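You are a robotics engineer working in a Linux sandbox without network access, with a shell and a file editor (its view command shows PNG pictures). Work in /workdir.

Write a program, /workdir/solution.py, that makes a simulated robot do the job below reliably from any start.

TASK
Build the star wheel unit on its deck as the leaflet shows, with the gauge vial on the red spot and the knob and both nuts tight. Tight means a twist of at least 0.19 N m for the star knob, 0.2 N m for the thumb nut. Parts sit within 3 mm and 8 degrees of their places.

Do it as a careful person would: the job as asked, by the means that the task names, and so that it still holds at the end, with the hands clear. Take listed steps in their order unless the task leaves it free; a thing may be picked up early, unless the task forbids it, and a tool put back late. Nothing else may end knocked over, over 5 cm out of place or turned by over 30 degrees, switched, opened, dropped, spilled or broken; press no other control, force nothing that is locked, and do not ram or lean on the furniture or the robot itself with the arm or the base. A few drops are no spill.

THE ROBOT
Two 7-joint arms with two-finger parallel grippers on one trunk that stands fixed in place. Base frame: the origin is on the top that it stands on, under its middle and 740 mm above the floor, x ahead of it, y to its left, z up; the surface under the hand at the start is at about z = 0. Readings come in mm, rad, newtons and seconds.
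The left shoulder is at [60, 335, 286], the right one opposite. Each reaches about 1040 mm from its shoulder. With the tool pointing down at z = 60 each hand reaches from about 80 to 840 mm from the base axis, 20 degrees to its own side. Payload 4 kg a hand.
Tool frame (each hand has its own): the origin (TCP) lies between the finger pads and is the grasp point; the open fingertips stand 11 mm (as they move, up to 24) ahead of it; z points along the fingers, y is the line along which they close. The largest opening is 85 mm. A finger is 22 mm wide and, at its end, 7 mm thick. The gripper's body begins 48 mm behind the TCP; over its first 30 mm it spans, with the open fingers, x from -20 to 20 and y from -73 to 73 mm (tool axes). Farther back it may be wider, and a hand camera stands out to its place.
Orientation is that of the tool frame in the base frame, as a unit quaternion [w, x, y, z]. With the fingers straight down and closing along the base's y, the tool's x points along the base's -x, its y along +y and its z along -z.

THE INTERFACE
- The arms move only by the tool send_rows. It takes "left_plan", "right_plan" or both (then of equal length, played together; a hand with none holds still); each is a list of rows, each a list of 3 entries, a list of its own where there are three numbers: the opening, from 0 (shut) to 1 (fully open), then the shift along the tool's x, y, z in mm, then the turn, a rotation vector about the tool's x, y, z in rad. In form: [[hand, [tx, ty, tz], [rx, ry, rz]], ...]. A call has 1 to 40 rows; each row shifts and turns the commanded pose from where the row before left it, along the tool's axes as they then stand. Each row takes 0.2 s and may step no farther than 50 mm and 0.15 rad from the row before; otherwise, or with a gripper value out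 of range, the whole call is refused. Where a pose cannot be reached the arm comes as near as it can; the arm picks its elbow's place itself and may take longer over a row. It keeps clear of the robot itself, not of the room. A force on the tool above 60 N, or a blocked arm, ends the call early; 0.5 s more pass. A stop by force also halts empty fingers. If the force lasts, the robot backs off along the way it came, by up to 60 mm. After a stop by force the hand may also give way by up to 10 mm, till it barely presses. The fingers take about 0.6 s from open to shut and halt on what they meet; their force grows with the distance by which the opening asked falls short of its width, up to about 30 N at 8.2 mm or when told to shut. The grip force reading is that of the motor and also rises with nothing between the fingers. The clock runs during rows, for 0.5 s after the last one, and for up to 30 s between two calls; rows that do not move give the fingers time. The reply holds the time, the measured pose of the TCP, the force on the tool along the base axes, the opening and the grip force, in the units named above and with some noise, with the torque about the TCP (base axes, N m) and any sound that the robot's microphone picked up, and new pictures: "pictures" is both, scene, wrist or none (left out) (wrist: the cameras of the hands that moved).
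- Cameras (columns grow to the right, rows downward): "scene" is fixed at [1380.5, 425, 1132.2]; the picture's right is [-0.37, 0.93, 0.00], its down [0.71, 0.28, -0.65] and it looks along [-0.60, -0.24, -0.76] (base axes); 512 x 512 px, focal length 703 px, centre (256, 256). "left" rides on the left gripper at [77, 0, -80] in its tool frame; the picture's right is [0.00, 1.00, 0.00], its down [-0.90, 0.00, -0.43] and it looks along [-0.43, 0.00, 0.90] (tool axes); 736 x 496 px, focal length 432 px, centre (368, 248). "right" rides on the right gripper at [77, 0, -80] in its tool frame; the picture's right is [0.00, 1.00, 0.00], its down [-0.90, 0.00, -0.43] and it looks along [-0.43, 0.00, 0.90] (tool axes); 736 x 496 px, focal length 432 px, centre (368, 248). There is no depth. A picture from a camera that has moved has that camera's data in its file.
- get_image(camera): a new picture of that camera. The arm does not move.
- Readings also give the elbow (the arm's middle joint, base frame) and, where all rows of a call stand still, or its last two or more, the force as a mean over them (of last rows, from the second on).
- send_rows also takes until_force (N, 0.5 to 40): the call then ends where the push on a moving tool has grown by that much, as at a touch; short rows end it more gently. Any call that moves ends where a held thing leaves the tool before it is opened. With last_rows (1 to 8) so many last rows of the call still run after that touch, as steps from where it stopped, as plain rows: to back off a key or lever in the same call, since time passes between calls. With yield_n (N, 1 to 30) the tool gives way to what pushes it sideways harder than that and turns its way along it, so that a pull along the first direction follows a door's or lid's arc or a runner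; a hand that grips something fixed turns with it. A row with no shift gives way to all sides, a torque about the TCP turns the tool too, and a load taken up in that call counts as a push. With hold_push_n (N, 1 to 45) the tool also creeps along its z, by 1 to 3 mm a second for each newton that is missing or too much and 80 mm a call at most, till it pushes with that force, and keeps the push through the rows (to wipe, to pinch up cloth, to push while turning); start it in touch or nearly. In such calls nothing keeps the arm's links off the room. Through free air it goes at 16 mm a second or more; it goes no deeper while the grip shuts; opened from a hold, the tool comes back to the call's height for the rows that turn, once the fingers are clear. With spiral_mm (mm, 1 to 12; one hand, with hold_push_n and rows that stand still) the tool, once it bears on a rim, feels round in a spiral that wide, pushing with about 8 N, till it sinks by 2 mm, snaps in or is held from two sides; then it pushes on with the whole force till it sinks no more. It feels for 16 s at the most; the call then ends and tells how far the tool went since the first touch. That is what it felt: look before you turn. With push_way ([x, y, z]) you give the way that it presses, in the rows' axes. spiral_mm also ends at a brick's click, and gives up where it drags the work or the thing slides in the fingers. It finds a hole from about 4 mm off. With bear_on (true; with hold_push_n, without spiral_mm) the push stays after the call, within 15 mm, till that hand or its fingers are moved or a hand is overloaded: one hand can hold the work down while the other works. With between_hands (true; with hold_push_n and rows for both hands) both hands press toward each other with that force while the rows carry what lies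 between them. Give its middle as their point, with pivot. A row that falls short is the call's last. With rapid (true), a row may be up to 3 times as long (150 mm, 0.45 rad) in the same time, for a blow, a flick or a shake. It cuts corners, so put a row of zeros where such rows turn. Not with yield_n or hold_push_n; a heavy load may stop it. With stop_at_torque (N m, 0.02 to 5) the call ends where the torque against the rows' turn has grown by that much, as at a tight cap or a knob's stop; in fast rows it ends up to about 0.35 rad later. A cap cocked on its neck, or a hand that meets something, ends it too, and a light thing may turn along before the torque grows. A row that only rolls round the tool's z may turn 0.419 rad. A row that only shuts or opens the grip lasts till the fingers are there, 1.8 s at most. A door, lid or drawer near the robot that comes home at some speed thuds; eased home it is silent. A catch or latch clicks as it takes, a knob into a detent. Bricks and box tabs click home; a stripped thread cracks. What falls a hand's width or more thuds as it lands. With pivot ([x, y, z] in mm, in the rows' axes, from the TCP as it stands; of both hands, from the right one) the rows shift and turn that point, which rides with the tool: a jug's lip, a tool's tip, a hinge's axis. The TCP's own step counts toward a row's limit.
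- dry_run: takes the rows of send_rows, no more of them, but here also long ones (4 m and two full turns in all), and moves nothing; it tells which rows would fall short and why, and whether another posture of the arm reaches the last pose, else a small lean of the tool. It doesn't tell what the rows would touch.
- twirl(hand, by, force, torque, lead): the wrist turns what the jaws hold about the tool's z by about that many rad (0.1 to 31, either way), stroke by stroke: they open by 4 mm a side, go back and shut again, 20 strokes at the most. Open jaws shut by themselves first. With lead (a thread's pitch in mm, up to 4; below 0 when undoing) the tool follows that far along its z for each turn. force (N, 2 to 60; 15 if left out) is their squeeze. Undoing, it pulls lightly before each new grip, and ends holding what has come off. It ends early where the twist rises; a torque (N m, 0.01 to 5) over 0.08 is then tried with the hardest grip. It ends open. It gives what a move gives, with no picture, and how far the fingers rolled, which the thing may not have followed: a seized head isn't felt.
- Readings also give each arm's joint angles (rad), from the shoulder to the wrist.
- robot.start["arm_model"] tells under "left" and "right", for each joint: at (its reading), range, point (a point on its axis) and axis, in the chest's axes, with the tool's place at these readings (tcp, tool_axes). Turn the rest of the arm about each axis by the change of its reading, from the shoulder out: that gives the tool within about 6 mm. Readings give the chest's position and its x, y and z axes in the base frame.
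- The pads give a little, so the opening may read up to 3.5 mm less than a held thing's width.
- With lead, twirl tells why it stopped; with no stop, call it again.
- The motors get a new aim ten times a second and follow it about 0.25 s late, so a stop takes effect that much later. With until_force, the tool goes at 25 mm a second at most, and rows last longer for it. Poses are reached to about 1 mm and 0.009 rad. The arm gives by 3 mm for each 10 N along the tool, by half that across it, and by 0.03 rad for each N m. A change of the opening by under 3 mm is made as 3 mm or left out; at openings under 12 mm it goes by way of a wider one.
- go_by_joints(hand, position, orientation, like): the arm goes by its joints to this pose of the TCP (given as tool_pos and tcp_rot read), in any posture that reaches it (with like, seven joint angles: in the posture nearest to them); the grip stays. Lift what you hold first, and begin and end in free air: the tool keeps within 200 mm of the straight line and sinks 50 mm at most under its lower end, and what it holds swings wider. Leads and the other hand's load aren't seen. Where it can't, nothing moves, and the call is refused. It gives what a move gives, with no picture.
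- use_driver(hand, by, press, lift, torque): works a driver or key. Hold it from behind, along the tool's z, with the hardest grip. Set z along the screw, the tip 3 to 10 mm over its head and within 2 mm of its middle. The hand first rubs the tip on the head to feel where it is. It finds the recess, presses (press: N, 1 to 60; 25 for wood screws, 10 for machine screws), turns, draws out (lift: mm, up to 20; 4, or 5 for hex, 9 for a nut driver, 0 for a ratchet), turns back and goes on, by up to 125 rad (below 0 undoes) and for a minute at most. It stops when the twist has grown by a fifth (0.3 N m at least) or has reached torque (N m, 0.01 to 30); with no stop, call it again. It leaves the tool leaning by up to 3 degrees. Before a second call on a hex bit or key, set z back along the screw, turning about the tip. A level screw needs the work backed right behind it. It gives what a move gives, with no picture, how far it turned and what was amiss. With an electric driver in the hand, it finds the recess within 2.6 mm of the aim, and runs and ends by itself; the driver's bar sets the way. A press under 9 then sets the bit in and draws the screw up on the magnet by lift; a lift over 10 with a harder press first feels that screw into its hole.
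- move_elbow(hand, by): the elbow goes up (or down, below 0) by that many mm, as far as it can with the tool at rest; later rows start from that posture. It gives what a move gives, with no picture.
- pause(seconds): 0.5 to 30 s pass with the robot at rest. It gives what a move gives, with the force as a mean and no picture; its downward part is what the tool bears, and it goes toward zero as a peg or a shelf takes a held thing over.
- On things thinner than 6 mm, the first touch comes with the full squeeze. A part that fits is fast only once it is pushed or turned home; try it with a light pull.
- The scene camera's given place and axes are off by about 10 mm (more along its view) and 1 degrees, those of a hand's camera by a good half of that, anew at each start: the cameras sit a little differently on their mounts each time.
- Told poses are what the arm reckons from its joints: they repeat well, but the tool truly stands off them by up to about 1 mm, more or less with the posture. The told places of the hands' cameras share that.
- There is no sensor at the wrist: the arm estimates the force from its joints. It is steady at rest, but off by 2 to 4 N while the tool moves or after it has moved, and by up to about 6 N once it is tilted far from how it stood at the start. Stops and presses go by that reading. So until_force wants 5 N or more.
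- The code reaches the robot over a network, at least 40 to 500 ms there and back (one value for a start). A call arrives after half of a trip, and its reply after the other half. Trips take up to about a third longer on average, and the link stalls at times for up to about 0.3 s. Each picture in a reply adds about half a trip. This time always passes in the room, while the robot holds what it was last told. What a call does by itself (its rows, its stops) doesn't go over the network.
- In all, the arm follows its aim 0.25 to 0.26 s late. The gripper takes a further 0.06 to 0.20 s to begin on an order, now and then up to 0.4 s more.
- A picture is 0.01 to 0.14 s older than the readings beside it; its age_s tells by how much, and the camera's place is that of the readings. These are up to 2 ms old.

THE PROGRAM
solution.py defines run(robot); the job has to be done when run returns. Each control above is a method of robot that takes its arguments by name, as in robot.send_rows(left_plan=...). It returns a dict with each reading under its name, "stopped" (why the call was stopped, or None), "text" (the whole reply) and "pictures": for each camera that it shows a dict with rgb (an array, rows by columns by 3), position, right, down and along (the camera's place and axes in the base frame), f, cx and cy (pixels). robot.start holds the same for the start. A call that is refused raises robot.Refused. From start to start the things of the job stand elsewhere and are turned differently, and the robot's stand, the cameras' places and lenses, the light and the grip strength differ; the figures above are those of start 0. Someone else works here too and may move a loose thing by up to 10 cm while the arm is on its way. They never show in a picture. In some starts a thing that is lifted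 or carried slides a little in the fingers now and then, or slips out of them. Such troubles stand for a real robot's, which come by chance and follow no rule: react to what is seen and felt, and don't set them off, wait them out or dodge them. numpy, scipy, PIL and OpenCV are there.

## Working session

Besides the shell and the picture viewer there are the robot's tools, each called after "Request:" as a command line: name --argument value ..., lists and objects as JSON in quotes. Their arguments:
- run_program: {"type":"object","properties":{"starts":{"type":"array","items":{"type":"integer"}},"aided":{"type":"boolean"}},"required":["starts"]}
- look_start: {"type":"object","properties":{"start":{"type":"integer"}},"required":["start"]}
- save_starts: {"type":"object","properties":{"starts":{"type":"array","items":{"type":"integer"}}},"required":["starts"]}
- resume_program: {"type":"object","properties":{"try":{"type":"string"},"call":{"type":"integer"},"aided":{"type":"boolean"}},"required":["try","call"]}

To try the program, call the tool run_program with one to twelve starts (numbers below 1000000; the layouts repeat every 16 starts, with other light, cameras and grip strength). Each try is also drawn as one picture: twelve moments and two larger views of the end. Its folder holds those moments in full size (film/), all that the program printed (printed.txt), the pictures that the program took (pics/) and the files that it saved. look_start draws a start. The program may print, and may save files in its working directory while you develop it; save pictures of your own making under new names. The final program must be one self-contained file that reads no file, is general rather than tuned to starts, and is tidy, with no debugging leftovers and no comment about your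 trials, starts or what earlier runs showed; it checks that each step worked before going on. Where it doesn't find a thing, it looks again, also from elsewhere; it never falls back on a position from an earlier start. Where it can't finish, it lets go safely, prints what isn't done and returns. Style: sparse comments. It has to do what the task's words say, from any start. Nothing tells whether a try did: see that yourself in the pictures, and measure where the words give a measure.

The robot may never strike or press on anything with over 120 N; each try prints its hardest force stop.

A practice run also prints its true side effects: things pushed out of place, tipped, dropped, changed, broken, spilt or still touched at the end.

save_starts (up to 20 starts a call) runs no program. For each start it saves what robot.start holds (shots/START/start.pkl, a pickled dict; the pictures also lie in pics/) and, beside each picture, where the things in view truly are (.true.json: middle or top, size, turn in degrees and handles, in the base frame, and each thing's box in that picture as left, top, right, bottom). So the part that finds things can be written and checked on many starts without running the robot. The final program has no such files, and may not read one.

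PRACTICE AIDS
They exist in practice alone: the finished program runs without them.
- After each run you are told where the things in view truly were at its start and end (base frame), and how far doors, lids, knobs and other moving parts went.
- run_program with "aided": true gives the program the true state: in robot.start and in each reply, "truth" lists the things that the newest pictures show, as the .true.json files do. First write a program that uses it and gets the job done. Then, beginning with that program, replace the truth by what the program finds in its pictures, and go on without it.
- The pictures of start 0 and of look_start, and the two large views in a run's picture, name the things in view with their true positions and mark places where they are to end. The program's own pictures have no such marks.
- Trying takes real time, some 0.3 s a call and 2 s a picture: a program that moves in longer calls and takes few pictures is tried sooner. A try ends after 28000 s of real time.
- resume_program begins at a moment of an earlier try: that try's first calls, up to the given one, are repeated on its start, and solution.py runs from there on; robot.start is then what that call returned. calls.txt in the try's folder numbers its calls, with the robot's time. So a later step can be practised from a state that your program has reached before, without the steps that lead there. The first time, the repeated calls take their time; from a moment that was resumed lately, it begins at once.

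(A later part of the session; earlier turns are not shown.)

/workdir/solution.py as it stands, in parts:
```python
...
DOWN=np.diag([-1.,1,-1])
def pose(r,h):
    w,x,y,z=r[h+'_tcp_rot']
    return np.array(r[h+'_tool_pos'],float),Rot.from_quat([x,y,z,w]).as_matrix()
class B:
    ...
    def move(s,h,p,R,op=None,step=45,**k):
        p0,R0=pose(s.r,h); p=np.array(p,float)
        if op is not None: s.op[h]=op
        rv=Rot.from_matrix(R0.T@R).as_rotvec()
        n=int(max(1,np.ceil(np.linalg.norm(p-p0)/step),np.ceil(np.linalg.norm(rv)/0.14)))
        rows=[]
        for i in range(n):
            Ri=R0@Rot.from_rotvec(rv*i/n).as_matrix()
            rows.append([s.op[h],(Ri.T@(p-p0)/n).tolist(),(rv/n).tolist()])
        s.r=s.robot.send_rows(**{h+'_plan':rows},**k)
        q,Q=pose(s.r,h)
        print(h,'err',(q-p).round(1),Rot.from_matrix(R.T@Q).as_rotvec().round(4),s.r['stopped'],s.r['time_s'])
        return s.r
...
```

View /workdir/runs/002_start8/pics/002_left.png

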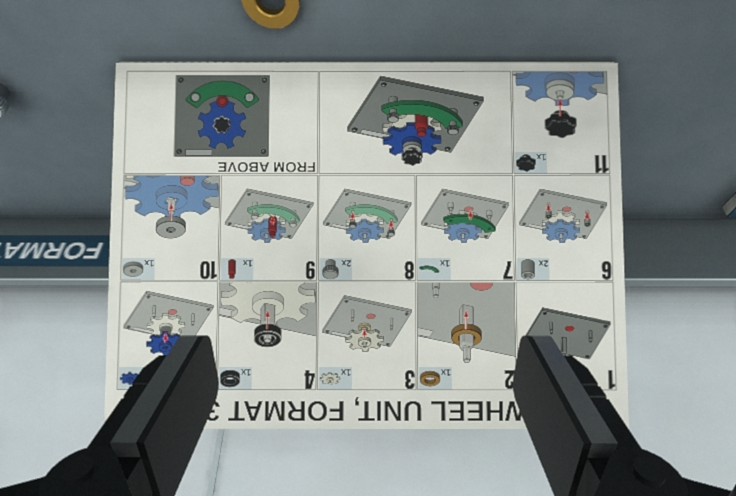

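```bash
cd /workdir; python3 -c "
from PIL import Image
im=Image.new('RGB',(736*2,496*3))
for i,s in enumerate(['003','005','006','007','009','010']):
    a=Image.open(f'runs/002_start8/pics/{s}_left.png')
    im.paste(a,((i%2)*736,(i//2)*496))
im.save(f'/tmp/m.png')
"
```

```text
(no output)
```

View /tmp/m.png

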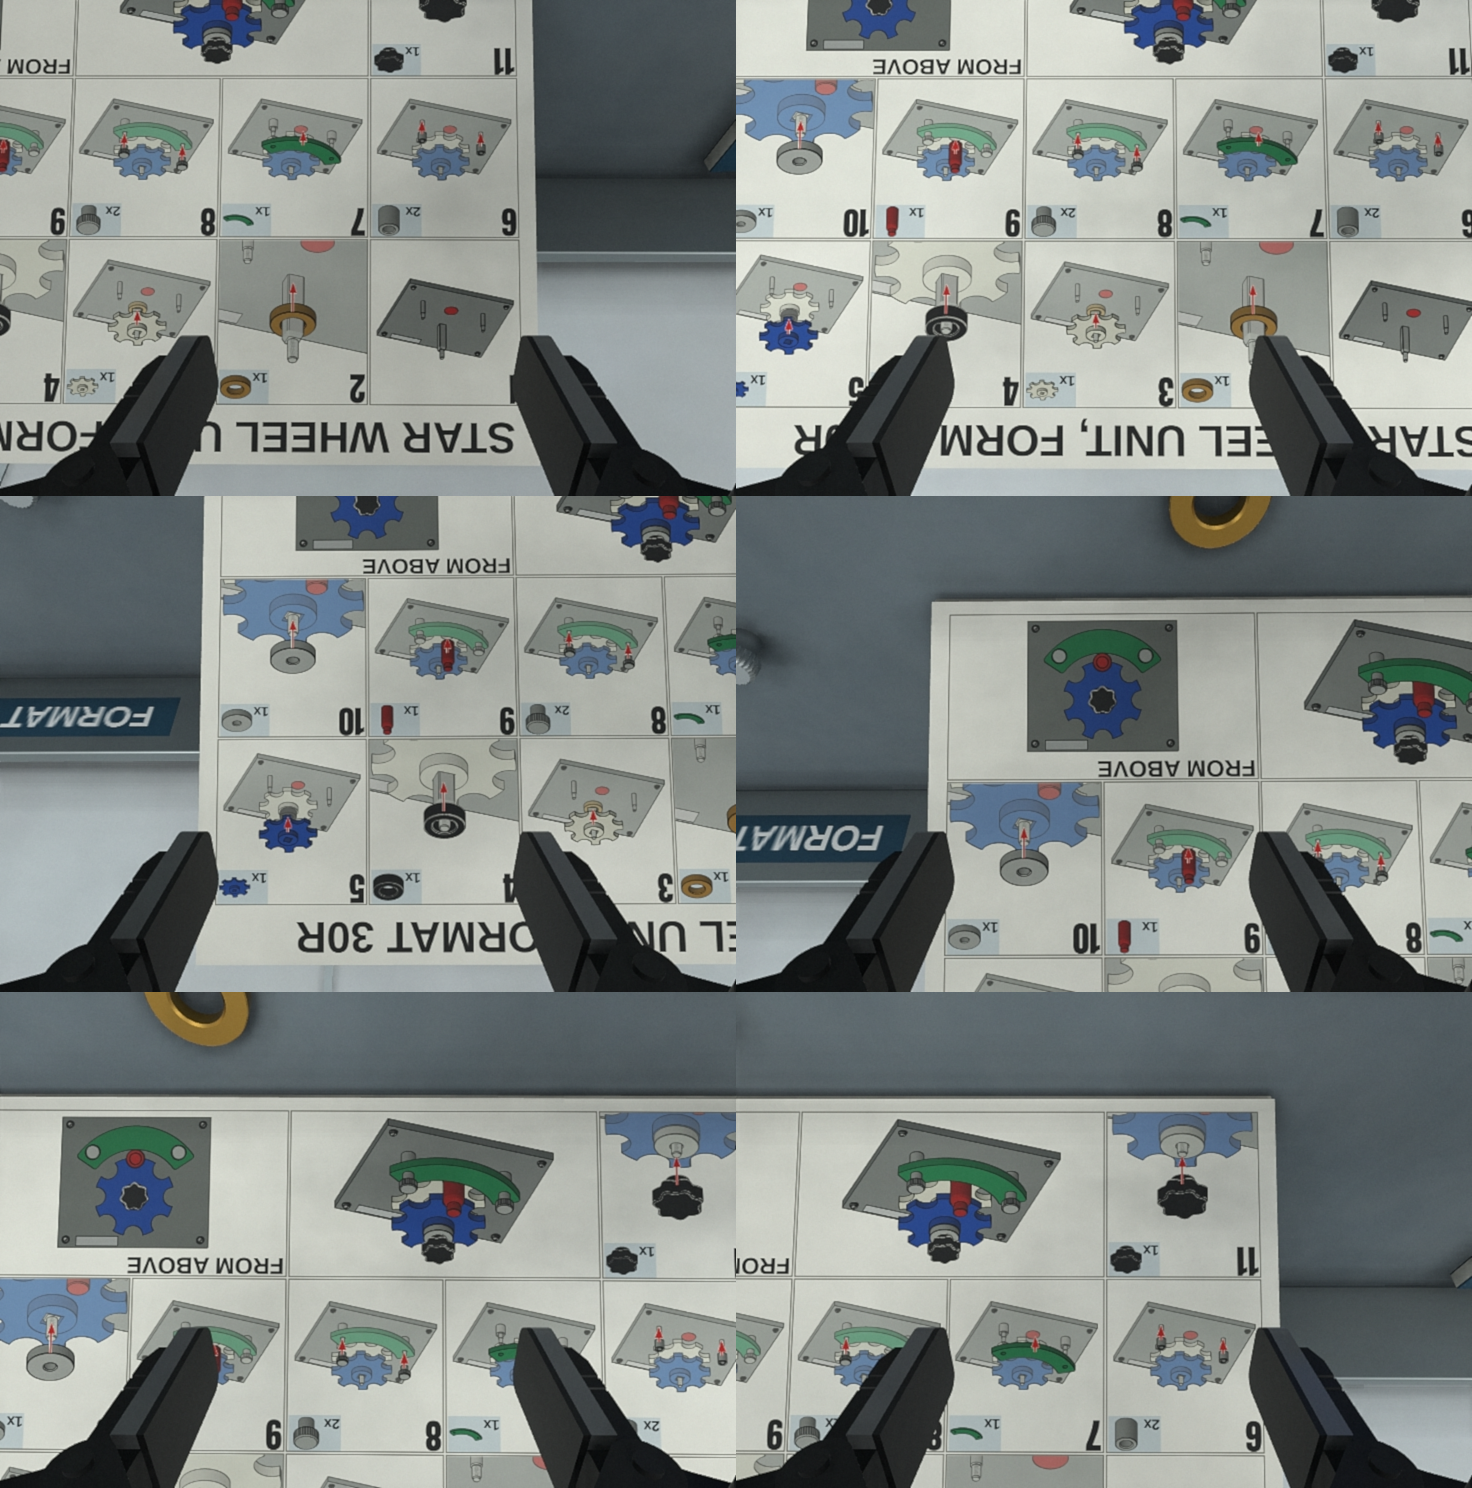

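```bash
cd /workdir; mkdir -p dev; python3 - <<'EOF'
s=open('solution.py').read()
head=s[:s.index('def run')]
open('dev/head0.py','w').write(head)
open('solution.py','w').write(head+'''
import pickle
def run(robot):
    b=B(robot)
    shots=[]
    def look(h,name,tgt,dist,elev,az):
        # camera looks at tgt; elev = angle from vertical
        R=Rot.from_rotvec([0,0,az]).as_matrix()@Rot.from_rotvec([0,-(elev-0.445),0]).as_matrix()@DOWN
        along=R@np.array([-0.43,0,0.903])
        c=np.array(tgt)-along*dist
        p=c-R@np.array([77,0,-80])
        p0,R0=pose(b.r,h)
        if np.linalg.norm((p-p0)[:2])>90:
            b.move(h,[p0[0],p0[1],max(p0[2],130)],R0); b.move(h,[p[0],p[1],max(p[2],130)],R)
        b.move(h,p,R)
        r=robot.get_image(camera=h)
        shots.append((name,h,r['pictures'][h],pose(r,h)))
    b.move('left',[300,350,300],DOWN)
    b.move('right',[300,-200,250],DOWN)
    for n,t in [('collar',[489,-21,5]),('disc',[446,-138,5]),('knob',[450,-270,14]),('spacer',[370,-334,7]),('nut',[366,-188,13]),('sleeve',[307,-139,11]),('guide',[236,-259,6])]:
        look('right',n,t,170 if n!='guide' else 220,0.0,0)
        look('right',n,t,160 if n!='guide' else 200,0.6,0)
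    b.move('right',[300,-300,250],DOWN)
    b.move('left',[300,300,200],DOWN)
    for n,t in [('white',[215,317,11]),('blue',[412,277,11]),('vial',[404,466,39])]:
        look('left',n,t,190,0.0,0)
        look('left',n,t,190,0.6,0)
    look('left','deck',[350,100,10],330,0,0)
    look('left','deck',[350,100,30],260,0.6,0)
    pickle.dump(shots,open('shots.pkl','wb'))
''')
EOF
```

```text
(no output)
```

Request:
run_program --starts '[8]'

```text
start 8: the program crashed; ended at 11 s after 6 calls; force stops 0; side effects: none; picture: runs/003_start8/film.png
truly, at the start (base frame, mm): bronze collar middle [489.0, -21.0, 5.0], turned 163.0 degrees; white star wheel middle [215.0, 317.0, 11.0], turned 121.0 degrees; black spacer middle [370.0, -334.0, 7.0], turned -146.0 degrees; blue star wheel middle [412.0, 277.0, 11.0], turned 93.0 degrees; curved guide middle [236.0, -259.0, 6.0], turned 88.0 degrees; red gauge vial middle [404.0, 466.0, 39.0], turned 75.0 degrees; clamp disc middle [446.0, -138.0, 5.0], turned 4.0 degrees; steel sleeve middle [224.0, -120.0, 11.0], turned -179.0 degrees; steel sleeve middle [307.0, -139.0, 11.0], turned 16.0 degrees; star knob middle [450.0, -270.0, 14.0], turned -117.0 degrees; thumb nut middle [366.0, -188.0, 13.0], turned 116.0 degrees; thumb nut middle [572.0, -282.0, 13.0], turned -104.0 degrees; leaflet middle [639.0, 50.0, 133.0], turned -90.0 degrees
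truly, at the end (base frame, mm): bronze collar middle [489.0, -21.0, 5.0], turned 163.0 degrees; white star wheel middle [215.0, 317.0, 11.0], turned 121.0 degrees; black spacer middle [370.0, -334.0, 7.0], turned -146.0 degrees; blue star wheel middle [412.0, 277.0, 11.0], turned 93.0 degrees; curved guide middle [236.0, -259.0, 6.0], turned 88.0 degrees; red gauge vial middle [404.0, 466.0, 39.0], turned 75.0 degrees; clamp disc middle [446.0, -138.0, 5.0], turned 4.0 degrees; steel sleeve middle [224.0, -120.0, 11.0], turned -179.0 degrees; steel sleeve middle [307.0, -139.0, 11.0], turned 16.0 degrees; thumb nut middle [366.0, -188.0, 13.0], turned 116.0 degrees; leaflet middle [639.0, 50.0, 133.0], turned -90.0 degrees
left err [-0.1  0.1 -0.6] [ 0.002 -0.002  0.002] None 3.1
right err [-0.1 -0.1 -0.5] [ 0.002 -0.006  0.002] None 4.8
right err [ 0.3 -0.2  0.2] [-0.004  0.004  0.   ] None 5.7
right err [-0.7  0.   0.1] [ 0.0063  0.0047 -0.0006] None 9.2
right err [ 0.5  0.3 -0.1] [-0.0058 -0.0016 -0.0013] None 11.0
Traceback (most recent call last):
  File "solution.py", line 42, in run
    look('right',n,t,170 if n!='guide' else 220,0.0,0)
    ~~~~^^^^^^^^^^^^^^^^^^^^^^^^^^^^^^^^^^^^^^^^^^^^^^
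  File "solution.py", line 38, in look
    shots.append((name,h,r['pictures'][h],pose(r,h)))
                                          ~~~~^^^^^
  File "solution.py", line 5, in pose
    w,x,y,z=r[h+'_tcp_rot']
            ~^^^^^^^^^^^^^^
KeyError: 'right_tcp_rot'
```

```bash
cd /workdir; sed -i "s/shots.append((name,h,r\['pictures'\]\[h\],pose(r,h)))/shots.append((name,h,r['pictures'][h],pose(b.r,h))); len(shots)==1 and print({k:v for k,v in r.items() if k!='pictures'})/; s/print(h,'err'/s.r['stopped'] and print(h,'err'/" solution.py
```

```text
(no output)
```

Request:
run_program --starts '[8]' --aided true

```text
start 8: the program ran to its end; ended at 72 s after 66 calls; force stops 0; side effects: none; picture: runs/004_start8/film.png
truly, at the start (base frame, mm): bronze collar middle [489.0, -21.0, 5.0], turned 163.0 degrees; white star wheel middle [215.0, 317.0, 11.0], turned 121.0 degrees; black spacer middle [370.0, -334.0, 7.0], turned -146.0 degrees; blue star wheel middle [412.0, 277.0, 11.0], turned 93.0 degrees; curved guide middle [236.0, -259.0, 6.0], turned 88.0 degrees; red gauge vial middle [404.0, 466.0, 39.0], turned 75.0 degrees; clamp disc middle [446.0, -138.0, 5.0], turned 4.0 degrees; steel sleeve middle [224.0, -120.0, 11.0], turned -179.0 degrees; steel sleeve middle [307.0, -139.0, 11.0], turned 16.0 degrees; star knob middle [450.0, -270.0, 14.0], turned -117.0 degrees; thumb nut middle [366.0, -188.0, 13.0], turned 116.0 degrees; thumb nut middle [572.0, -282.0, 13.0], turned -104.0 degrees; leaflet middle [639.0, 50.0, 133.0], turned -90.0 degrees
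truly, at the end (base frame, mm): bronze collar middle [489.0, -21.0, 5.0], turned 163.0 degrees; white star wheel middle [215.0, 317.0, 11.0], turned 121.0 degrees; black spacer middle [370.0, -334.0, 7.0], turned -146.0 degrees; blue star wheel middle [412.0, 277.0, 11.0], turned 93.0 degrees; curved guide middle [236.0, -259.0, 6.0], turned 88.0 degrees; clamp disc middle [446.0, -138.0, 5.0], turned 4.0 degrees; steel sleeve middle [224.0, -120.0, 11.0], turned -179.0 degrees; steel sleeve middle [307.0, -139.0, 11.0], turned 16.0 degrees; star knob middle [450.0, -270.0, 14.0], turned -117.0 degrees; thumb nut middle [366.0, -188.0, 13.0], turned 116.0 degrees; thumb nut middle [572.0, -282.0, 13.0], turned -104.0 degrees; leaflet middle [639.0, 50.0, 133.0], turned -90.0 degrees
{'stopped': None, 'text': 'taken', 'taken': '', 'truth': [{'name': 'bronze collar', 'centre': [489.0, -21.0, 5.0], 'size': [42.0, 42.0, 10.0], 'yaw': 163.0, 'tilt': 0, 'foot_top_z': [0.0, 10.0]}, {'name': 'white star wheel', 'centre': [215.0, 317.0, 11.0], 'size': [127.0, 127.0, 22.0], 'yaw': 121.0, 'tilt': 0, 'foot_top_z': [0.0, 22.0]}, {'name': 'black spacer', 'centre': [370.0, -334.0, 7.0], 'size': [38.0, 38.0, 14.0], 'yaw': -146.0, 'tilt': 0, 'foot_top_z': [0.0, 14.0]}, {'name': 'blue star wheel', 'centre': [412.0, 277.0, 11.0], 'size': [127.0, 127.0, 22.0], 'yaw': 93.0, 'tilt': 0, 'foot_top_z': [0.0, 22.0]}, {'name': 'curved guide', 'centre': [236.0, -259.0, 6.0], 'size': [199.0, 75.0, 12.0], 'yaw': 88.0, 'tilt': 0, 'foot_top_z': [0.0, 12.0]}, {'name': 'red gauge vial', 'centre': [404.0, 466.0, 39.0], 'size': [30.0, 30.0, 77.0], 'yaw': 75.0, 'tilt': 0, 'foot_top_z': [0.0, 77.0]}, {'name': 'clamp disc', 'centre': [446.0, -138.0, 5.0], 'size': [42.0, 42.0, 10.0], 'yaw': 4.0, 'tilt': 0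, 'foot_top_z': [0.0, 10.0]}, {'name': 'steel sleeve', 'centre': [224.0, -120.0, 11.0], 'size': [20.0, 20.0, 22.0], 'yaw': -179.0, 'tilt': 0, 'foot_top_z': [0.0, 22.0]}, {'name': 'steel sleeve', 'centre': [307.0, -139.0, 11.0], 'size': [20.0, 20.0, 22.0], 'yaw': 16.0, 'tilt': 0, 'foot_top_z': [0.0, 22.0]}, {'name': 'star knob', 'centre': [450.0, -270.0, 14.0], 'size': [46.0, 46.0, 28.0], 'yaw': -117.0, 'tilt': 0, 'foot_top_z': [0.0, 28.0]}, {'name': 'thumb nut', 'centre': [366.0, -188.0, 13.0], 'size': [25.0, 25.0, 26.0], 'yaw': 116.0, 'tilt': 0, 'foot_top_z': [0.0, 26.0]}, {'name': 'thumb nut', 'centre': [572.0, -282.0, 13.0], 'size': [25.0, 25.0, 26.0], 'yaw': -104.0, 'tilt': 0, 'foot_top_z': [0.0, 26.0]}, {'name': 'leaflet', 'centre': [639.0, 50.0, 133.0], 'size': [420.0, 193.0, 265.0], 'yaw': -90.0, 'tilt': 0, 'foot_top_z': [0.0, 265.0]}]}
```

```bash
cd /workdir; python3 - <<'EOF'
import pickle,cv2,numpy as np
S=pickle.load(open('runs/004_start8/shots.pkl','rb'))
tiles=[]
for n,h,p,_ in S[:12]:
    im=p['rgb'][248-95:248+95,368-95:368+95]
    tiles.append(cv2.resize(im,(380,380),interpolation=cv2.INTER_CUBIC))
m=np.vstack([np.hstack(tiles[i*4:i*4+4]) for i in range(3)])
cv2.imwrite('/tmp/m.png',m[...,::-1])
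tiles=[p['rgb'] for n,h,p,_ in S[12:]]
m=np.vstack([np.hstack(tiles[i*2:i*2+2]) for i in (0,1,3)])
cv2.imwrite('/tmp/m1.png',m[...,::-1])
m=np.hstack([cv2.resize(t[60:400,140:600],None,fx=1.7,fy=1.7,interpolation=cv2.INTER_CUBIC) for t in tiles[8:10]])
cv2.imwrite('/tmp/m2.png',m[...,::-1])
EOF
```

```text
(no output)
```

View /tmp/m.png

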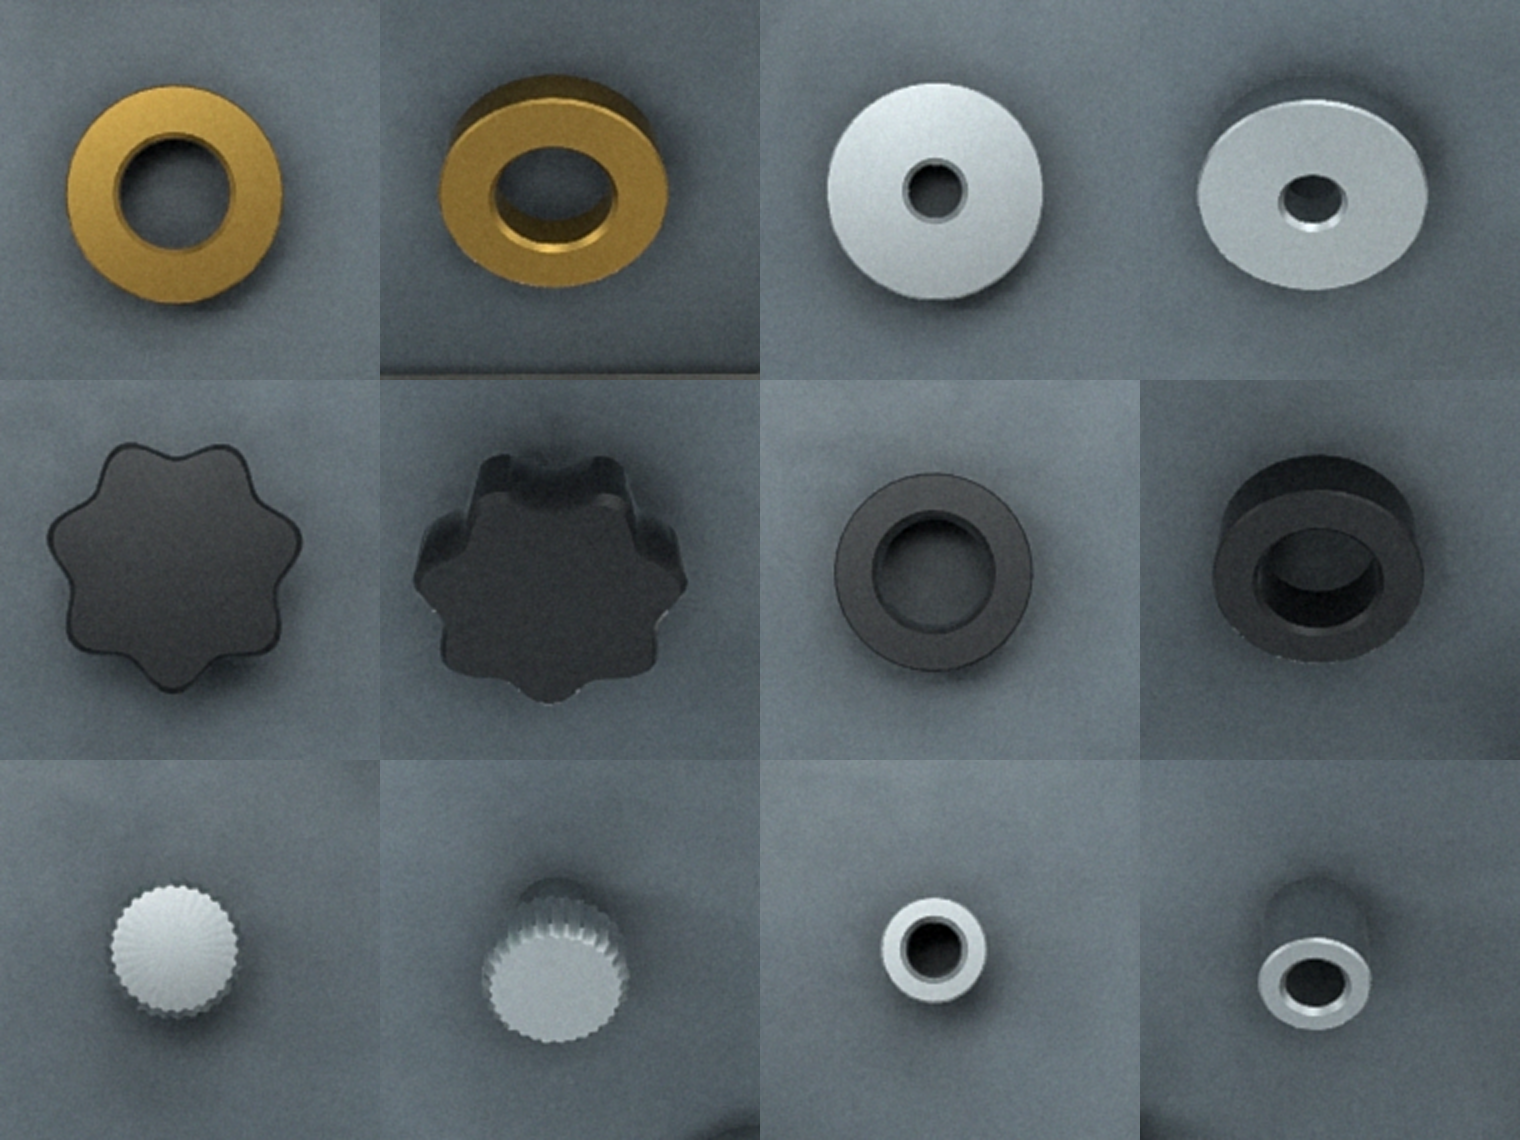

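View /tmp/m1.png

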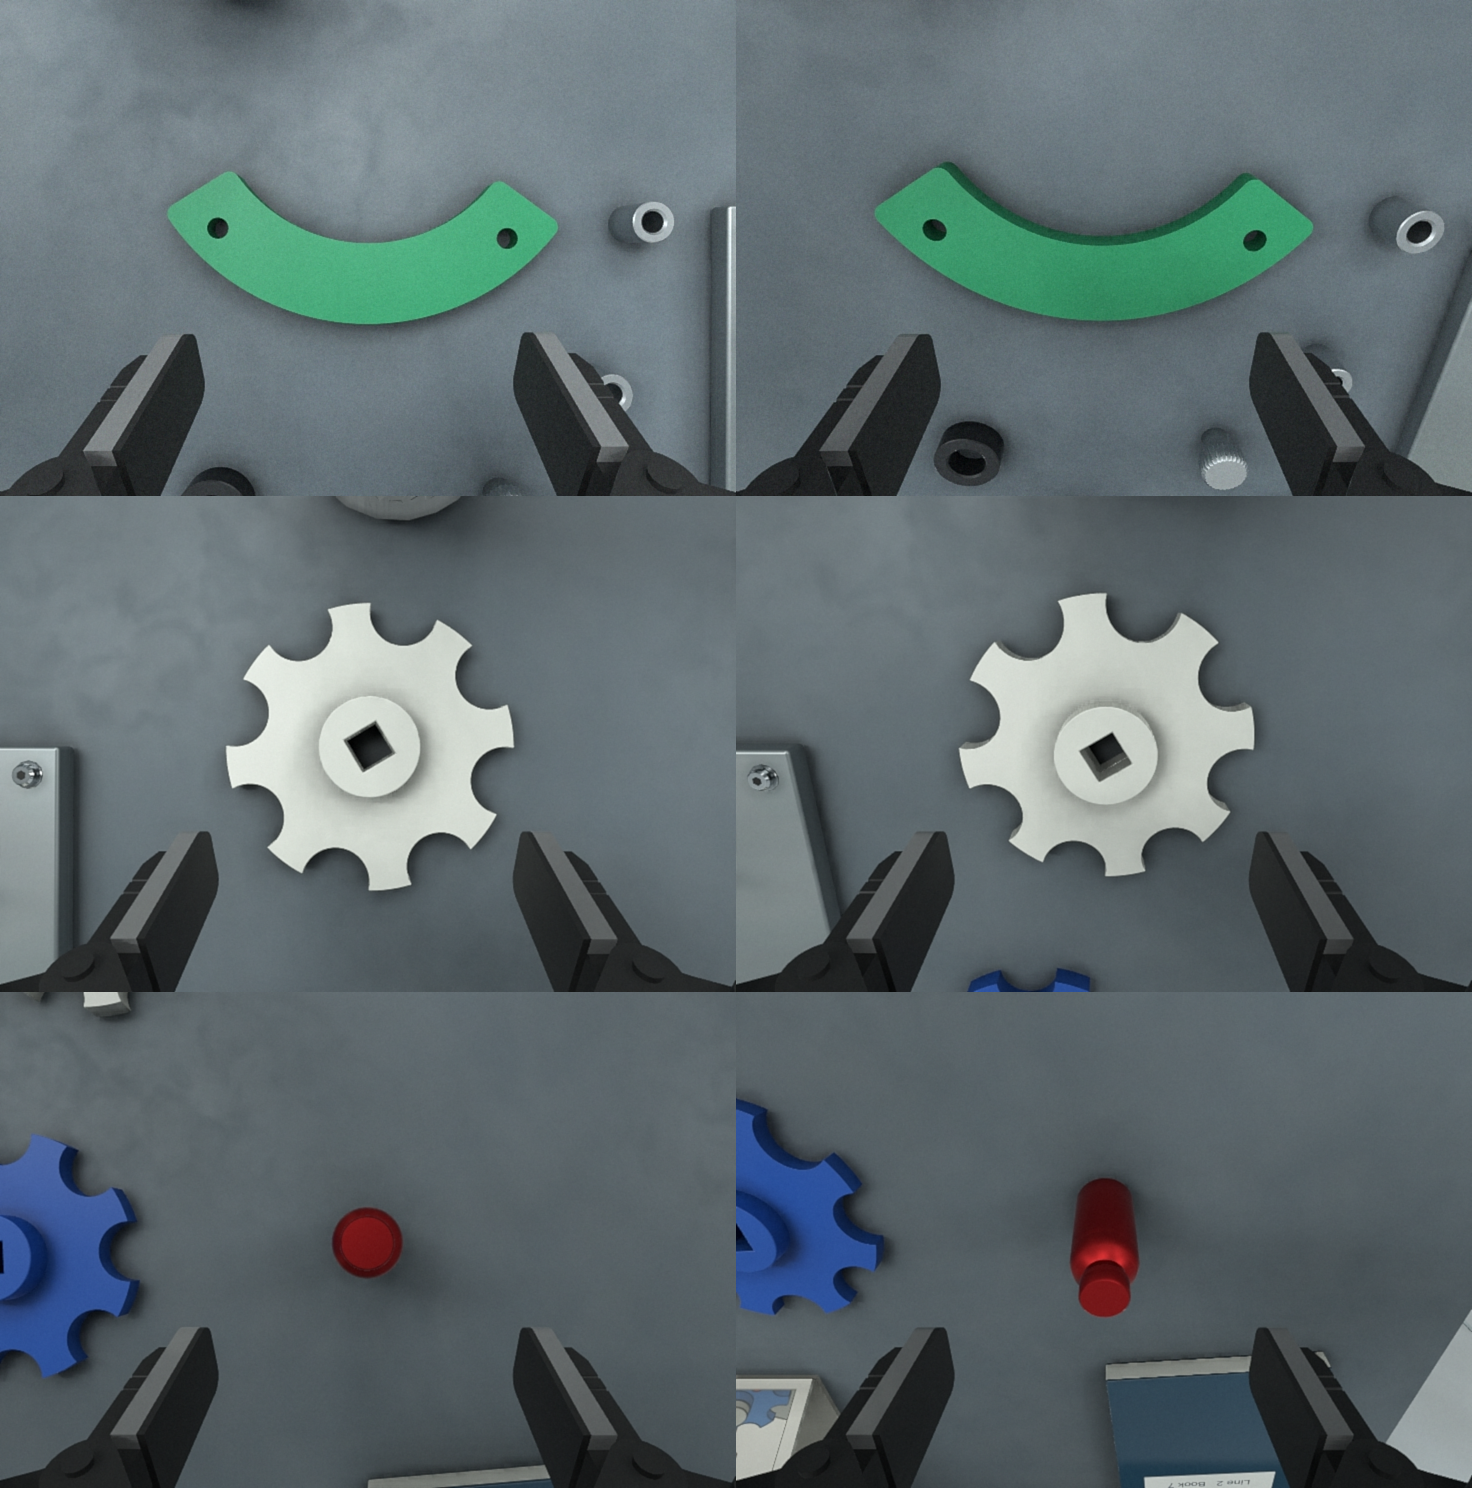

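View /tmp/m2.png

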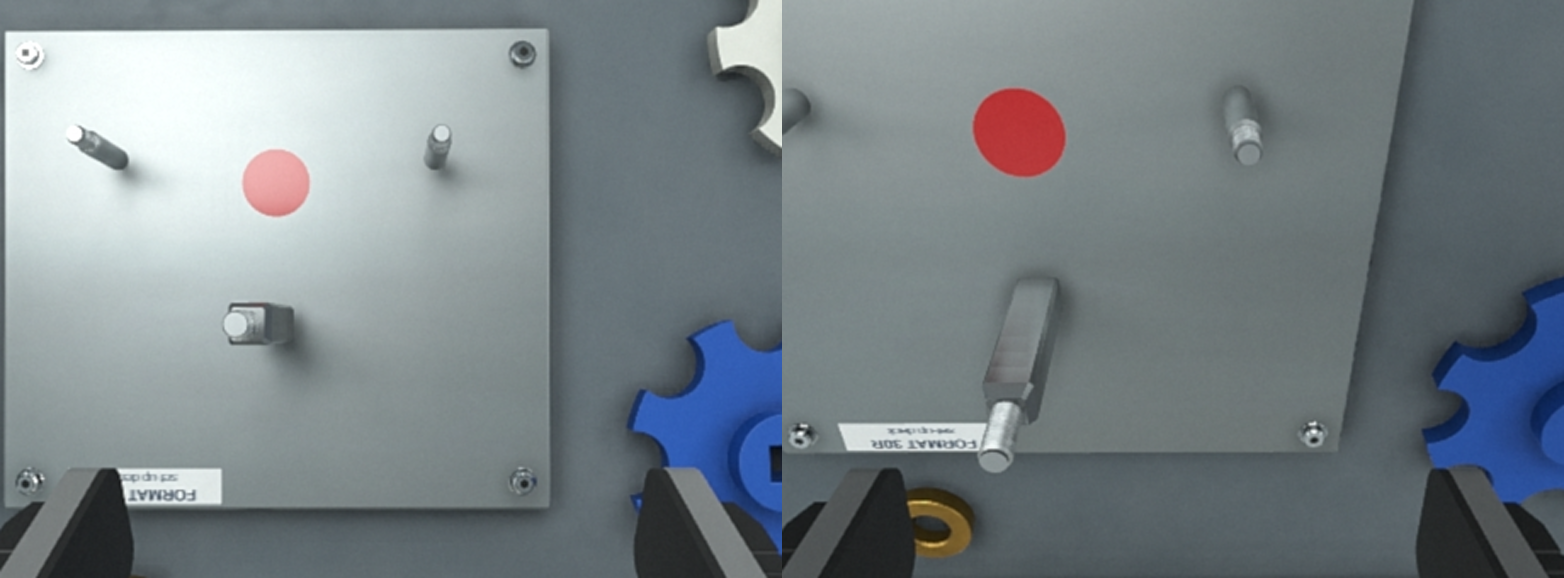

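```bash
cd /workdir; python3 - <<'EOF'
head=open('dev/head0.py').read().replace("print(h,'err'","(s.r['stopped'] or np.linalg.norm(q-p)>3) and print(h,'err'")
head+='''
import pickle
def orient(az,tilt):
    # az: direction in which the camera side (tool x) points; tilt>0: fingers lean that way
    return Rot.from_rotvec([0,0,az]).as_matrix()@Rot.from_rotvec([0,-tilt,0]).as_matrix()@np.diag([1.,-1,-1])
shots=[]
def snap(b,name,h):
    b.r=b.robot.pause(seconds=0.5)
    r=b.robot.get_image(camera=h)
    shots.append((name,h,r['pictures'][h],{k:v for k,v in b.r.items() if k not in('text','pictures','truth')}))
def look(b,h,name,tgt,dist,az,tilt):
    R=orient(az,tilt)
    c=np.array(tgt)-R@np.array([-0.43,0,0.903])*dist
    b.move(h,c-R@np.array([77,0,-80]),R)
    snap(b,name,h)
'''
open('dev/head0.py','w').write(head)
open('solution.py','w').write(head+'''
def run(robot):
    b=B(robot)
    b.move('right',[300,-300,300],DOWN)
    b.move('left',[330,200,300],DOWN)
    b.move('left',[330,150,300],orient(-np.pi/2,0)) 
    print(b.r['text'])
    T=[312,66,30]
    for az,tilt,dist in [(-2.2,0,260),(-1.57,0,260),(-1.57,0.45,280),(-0.8,0.1,240),(0,0,240),(0,0.45,260),(0,-0.3,260),(0.8,0.2,240),(1.57,0,250),(1.57,0.4,260),(2.2,0,260),(1.1,-0.2,240)]:
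        look(b,'left','deck',T,dist,az,tilt)
    print(b.r['text'])
    b.move('left',[330,150,200],orient(0,0))
    b.move('right',[330,-250,250],orient(2.0,0))
    b.move('right',[330,-120,160],orient(np.pi/2,1.9))
    print(b.r['text'])
    for op in (1,0.5,0):
        b.move('left',[330,150,200],orient(0,0),op=op); snap(b,'grip','right'); snap(b,'self','left')
    for op in (0,0.25,0.5,0.75,1):
        b.move('left',[330,150,200],orient(np.pi/2,0),op=op); snap(b,'grip','right'); snap(b,'self','left')
    pickle.dump(shots,open('shots.pkl','wb'))
''')
EOF
```

```text
(no output)
```

Request:
run_program --starts '[8]' --aided true

```text
start 8: the program ran to its end; ended at 88 s after 82 calls; force stops 0; side effects: none; picture: runs/005_start8/film.png
truly, at the start (base frame, mm): bronze collar middle [489.0, -21.0, 5.0], turned 163.0 degrees; white star wheel middle [215.0, 317.0, 11.0], turned 121.0 degrees; black spacer middle [370.0, -334.0, 7.0], turned -146.0 degrees; blue star wheel middle [412.0, 277.0, 11.0], turned 93.0 degrees; curved guide middle [236.0, -259.0, 6.0], turned 88.0 degrees; red gauge vial middle [404.0, 466.0, 39.0], turned 75.0 degrees; clamp disc middle [446.0, -138.0, 5.0], turned 4.0 degrees; steel sleeve middle [224.0, -120.0, 11.0], turned -179.0 degrees; steel sleeve middle [307.0, -139.0, 11.0], turned 16.0 degrees; star knob middle [450.0, -270.0, 14.0], turned -117.0 degrees; thumb nut middle [366.0, -188.0, 13.0], turned 116.0 degrees; thumb nut middle [572.0, -282.0, 13.0], turned -104.0 degrees; leaflet middle [639.0, 50.0, 133.0], turned -90.0 degrees
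truly, at the end (base frame, mm): bronze collar middle [489.0, -21.0, 5.0], turned 163.0 degrees; white star wheel middle [215.0, 317.0, 11.0], turned 121.0 degrees; black spacer middle [370.0, -334.0, 7.0], turned -146.0 degrees; blue star wheel middle [412.0, 277.0, 11.0], turned 93.0 degrees; curved guide middle [236.0, -259.0, 6.0], turned 88.0 degrees; red gauge vial middle [404.0, 466.0, 39.0], turned 75.0 degrees; clamp disc middle [446.0, -138.0, 5.0], turned 4.0 degrees; steel sleeve middle [224.0, -120.0, 11.0], turned -179.0 degrees; steel sleeve middle [307.0, -139.0, 11.0], turned 16.0 degrees; thumb nut middle [366.0, -188.0, 13.0], turned 116.0 degrees; leaflet middle [639.0, 50.0, 133.0], turned -90.0 degrees
, -0.707, 0.707, 0.004]
left_ft_force: [-0.9, -0.2, -0.6]
left_wrist_torque: [-0.06, -0.15, 0.02]
left_opening: 85.3
left_grasp_force: 0.1
left_joint angles: [0.101, 0.093, -0.532, 1.801, 0.054, 1.269, 0.923]
left_elbow: [96.2, 332.8, 705.0]
right_tool_pos: [299.9, -299.5, 300.1]
right_tcp_rot: [0.001, 0.001, 1.0, 0.001]
right_ft_force: [-0.2, -0.3, 0.5]
right_wrist_torque: [0.19, -0.06, 0.07]
right_opening: 85.3
right_grasp_force: 0.0
right_joint angles: [-1.611, 0.332, -2.046, 1.988, 0.304, 1.318, 2.604]
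right_elbow: [40.0, -461.1, 685.9]
left joints allow a turn about the tool's z of: [2.094, -4.014]
chest position: [-0.0, -0.1, 285.6]
chest axes: [[1.0, 0.0, 0.0], [0.0, 1.0, 0.0], [0.0, 0.0, 1.0]]
time_s: 47.4
left_tool_pos: [336.4, 112.6, 159.1]
left_tcp_rot: [0.052, 0.849, 0.519, -0.084]
left_ft_force: [-2.0, -0.7, 0.0]
left_mean force: [-2.04, -0.54, 0.02]
left_wrist_torque: [0.11, -0.31, 0.2]
left_opening: 85.3
left_grasp_force: 0.1
left_joint angles: [0.939, 0.325, 0.571, 2.084, -0.499, 0.862, -1.145]
left_elbow: [145.8, 223.2, 682.8]
right_tool_pos: [299.9, -299.5, 300.1]
right_tcp_rot: [0.001, 0.001, 1.0, 0.001]
right_ft_force: [0.0, -0.3, 0.7]
right_mean force: [-0.06, -0.31, 0.66]
right_wrist_torque: [0.17, -0.07, 0.07]
right_opening: 85.3
right_grasp_force: 0.0
right_joint angles: [-1.609, 0.332, -2.046, 1.988, 0.304, 1.318, 2.602]
right_elbow: [39.9, -461.1, 684.9]
chest position: [-0.0, -0.1, 285.6]
chest axes: [[1.0, 0.0, 0.0], [0.0, 1.0, 0.0], [0.0, 0.0, 1.0]]
right err [  0.1 -63.5  44.5] [ 0.2001 -0.9237 -0.1395] None 54.8
time_s: 54.8
left_tool_pos: [329.3, 150.4, 200.7]
left_tcp_rot: [0.003, 1.0, 0.001, 0.002]
left_ft_force: [-1.6, 0.8, -0.9]
left_wrist_torque: [-0.2, -0.39, 0.0]
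left_opening: 85.3
left_grasp_force: 0.0
left_joint angles: [0.935, 0.173, 0.41, 2.061, -0.089, 0.92, -0.478]
left_elbow: [108.9, 273.0, 700.1]
right_tool_pos: [330.1, -183.5, 204.5]
right_tcp_rot: [-0.329, 0.538, 0.704, 0.327]
right_ft_force: [-1.5, 0.0, -0.3]
right_wrist_torque: [-0.07, -0.29, -0.25]
right_opening: 85.3
right_grasp_force: 0.1
right_joint angles: [-3.058, -0.531, -2.485, 2.22, -0.937, 1.501, 3.056]
right_elbow: [274.0, -294.9, 646.9]
right hand out of reach, approached as far as the arm can: row 8 (row 8: joint 1, 7 at its end (1 is at the shoulder); short by 10.0 mm and 0.122 rad)
right joints allow a turn about the tool's z of: [6.283, 0.0]
chest position: [-0.0, -0.1, 285.6]
chest axes: [[1.0, 0.0, 0.0], [0.0, 1.0, 0.0], [0.0, 0.0, 1.0]]
```

```bash
cd /workdir; python3 - <<'EOF'
import pickle,cv2,numpy as np
S=pickle.load(open('runs/005_start8/shots.pkl','rb'))
G=[s[2]['rgb'] for s in S if s[0]=='grip']
m=np.vstack([np.hstack([G[0],G[2]]),np.hstack([G[3],G[7]])])
cv2.imwrite('/tmp/m.png',m[...,::-1])
EOF
```

```text
(no output)
```

View /tmp/m.png

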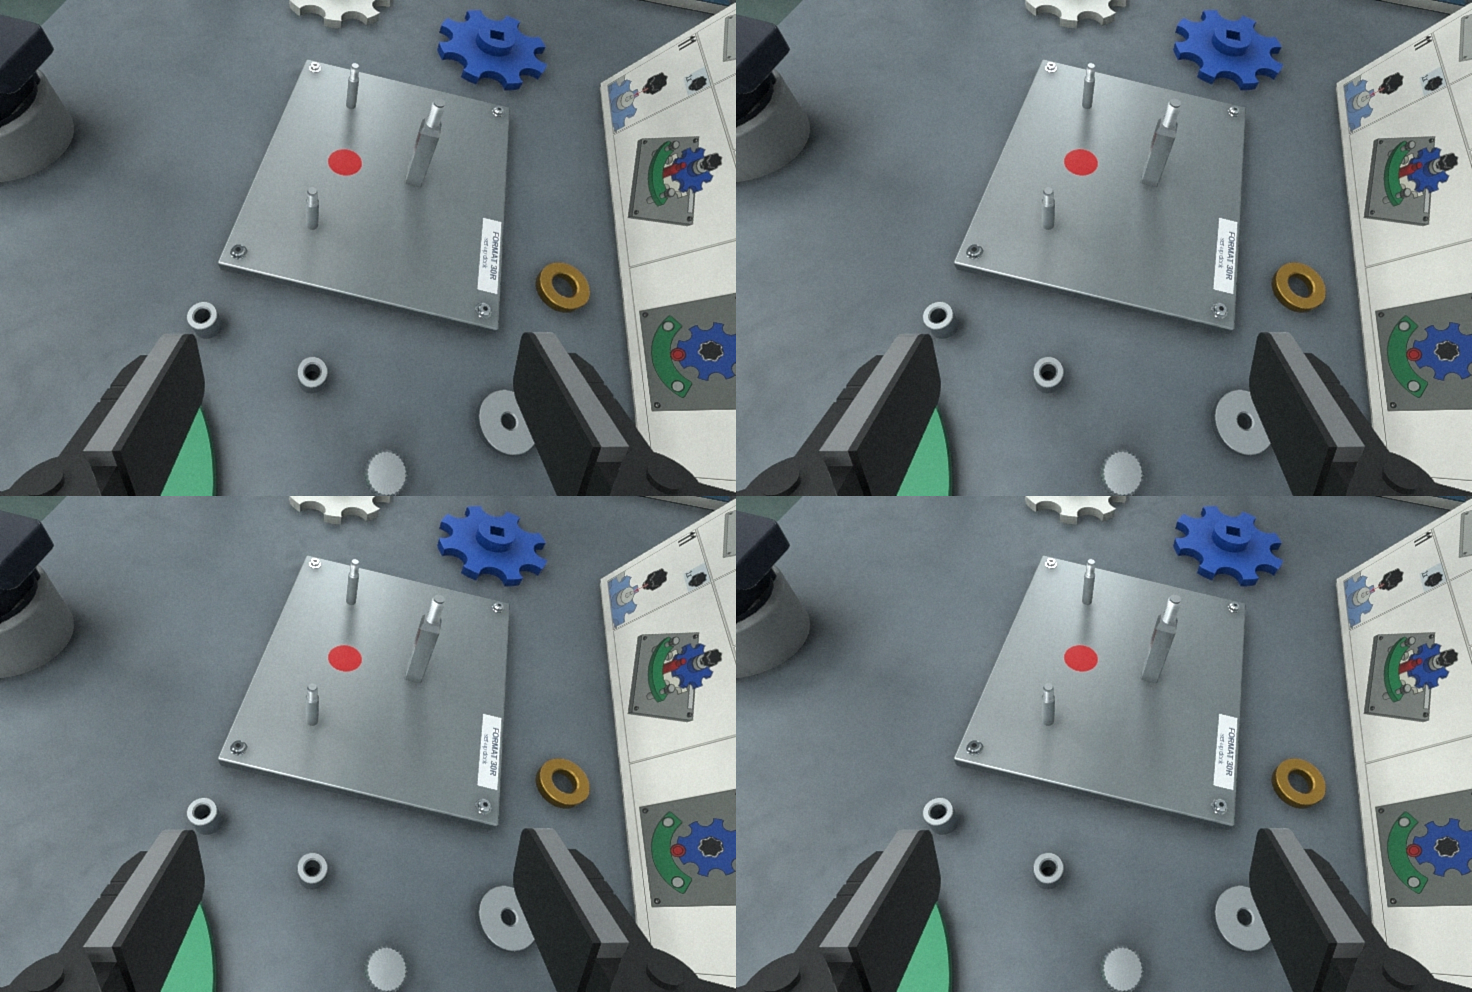

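```bash
cd /workdir; python3 - <<'EOF'
import pickle,cv2,numpy as np
S=pickle.load(open('runs/005_start8/shots.pkl','rb'))
G=[cv2.resize(s[2]['rgb'],None,fx=0.66,fy=0.66,interpolation=cv2.INTER_AREA) for s in S if s[0]=='deck']
m=np.vstack([np.hstack(G[i*3:i*3+3]) for i in range(4)])
cv2.imwrite('/tmp/m.png',m[...,::-1])
for s in S[:12]: print(s[3]['left_joint angles'])
EOF
```

```text
[0.384, 0.377, -0.672, 1.916, 0.288, 0.941, 1.011]
[0.497, 0.389, -0.499, 1.862, 0.223, 0.948, 0.471]
[-0.513, 0.225, -0.995, 2.22, -0.37, 0.627, 1.398]
[0.654, 0.284, -0.183, 2.039, 0.079, 0.721, -0.082]
[0.766, 0.354, 0.009, 1.925, 0.0, 0.866, -0.759]
[1.559, 0.164, 0.342, 2.271, 0.625, 0.649, -1.719]
[0.578, 0.588, 0.033, 1.56, -0.182, 1.253, -0.464]
[1.424, 0.368, 0.59, 1.979, -0.002, 0.874, -1.665]
[1.326, 0.297, 0.723, 2.054, -0.25, 0.876, -2.035]
[1.47, 0.623, 0.719, 1.621, -0.124, 1.325, -2.318]
[1.534, 0.29, 0.932, 2.075, -0.295, 0.918, -2.639]
[0.939, 0.325, 0.571, 2.084, -0.499, 0.862, -1.145]
```

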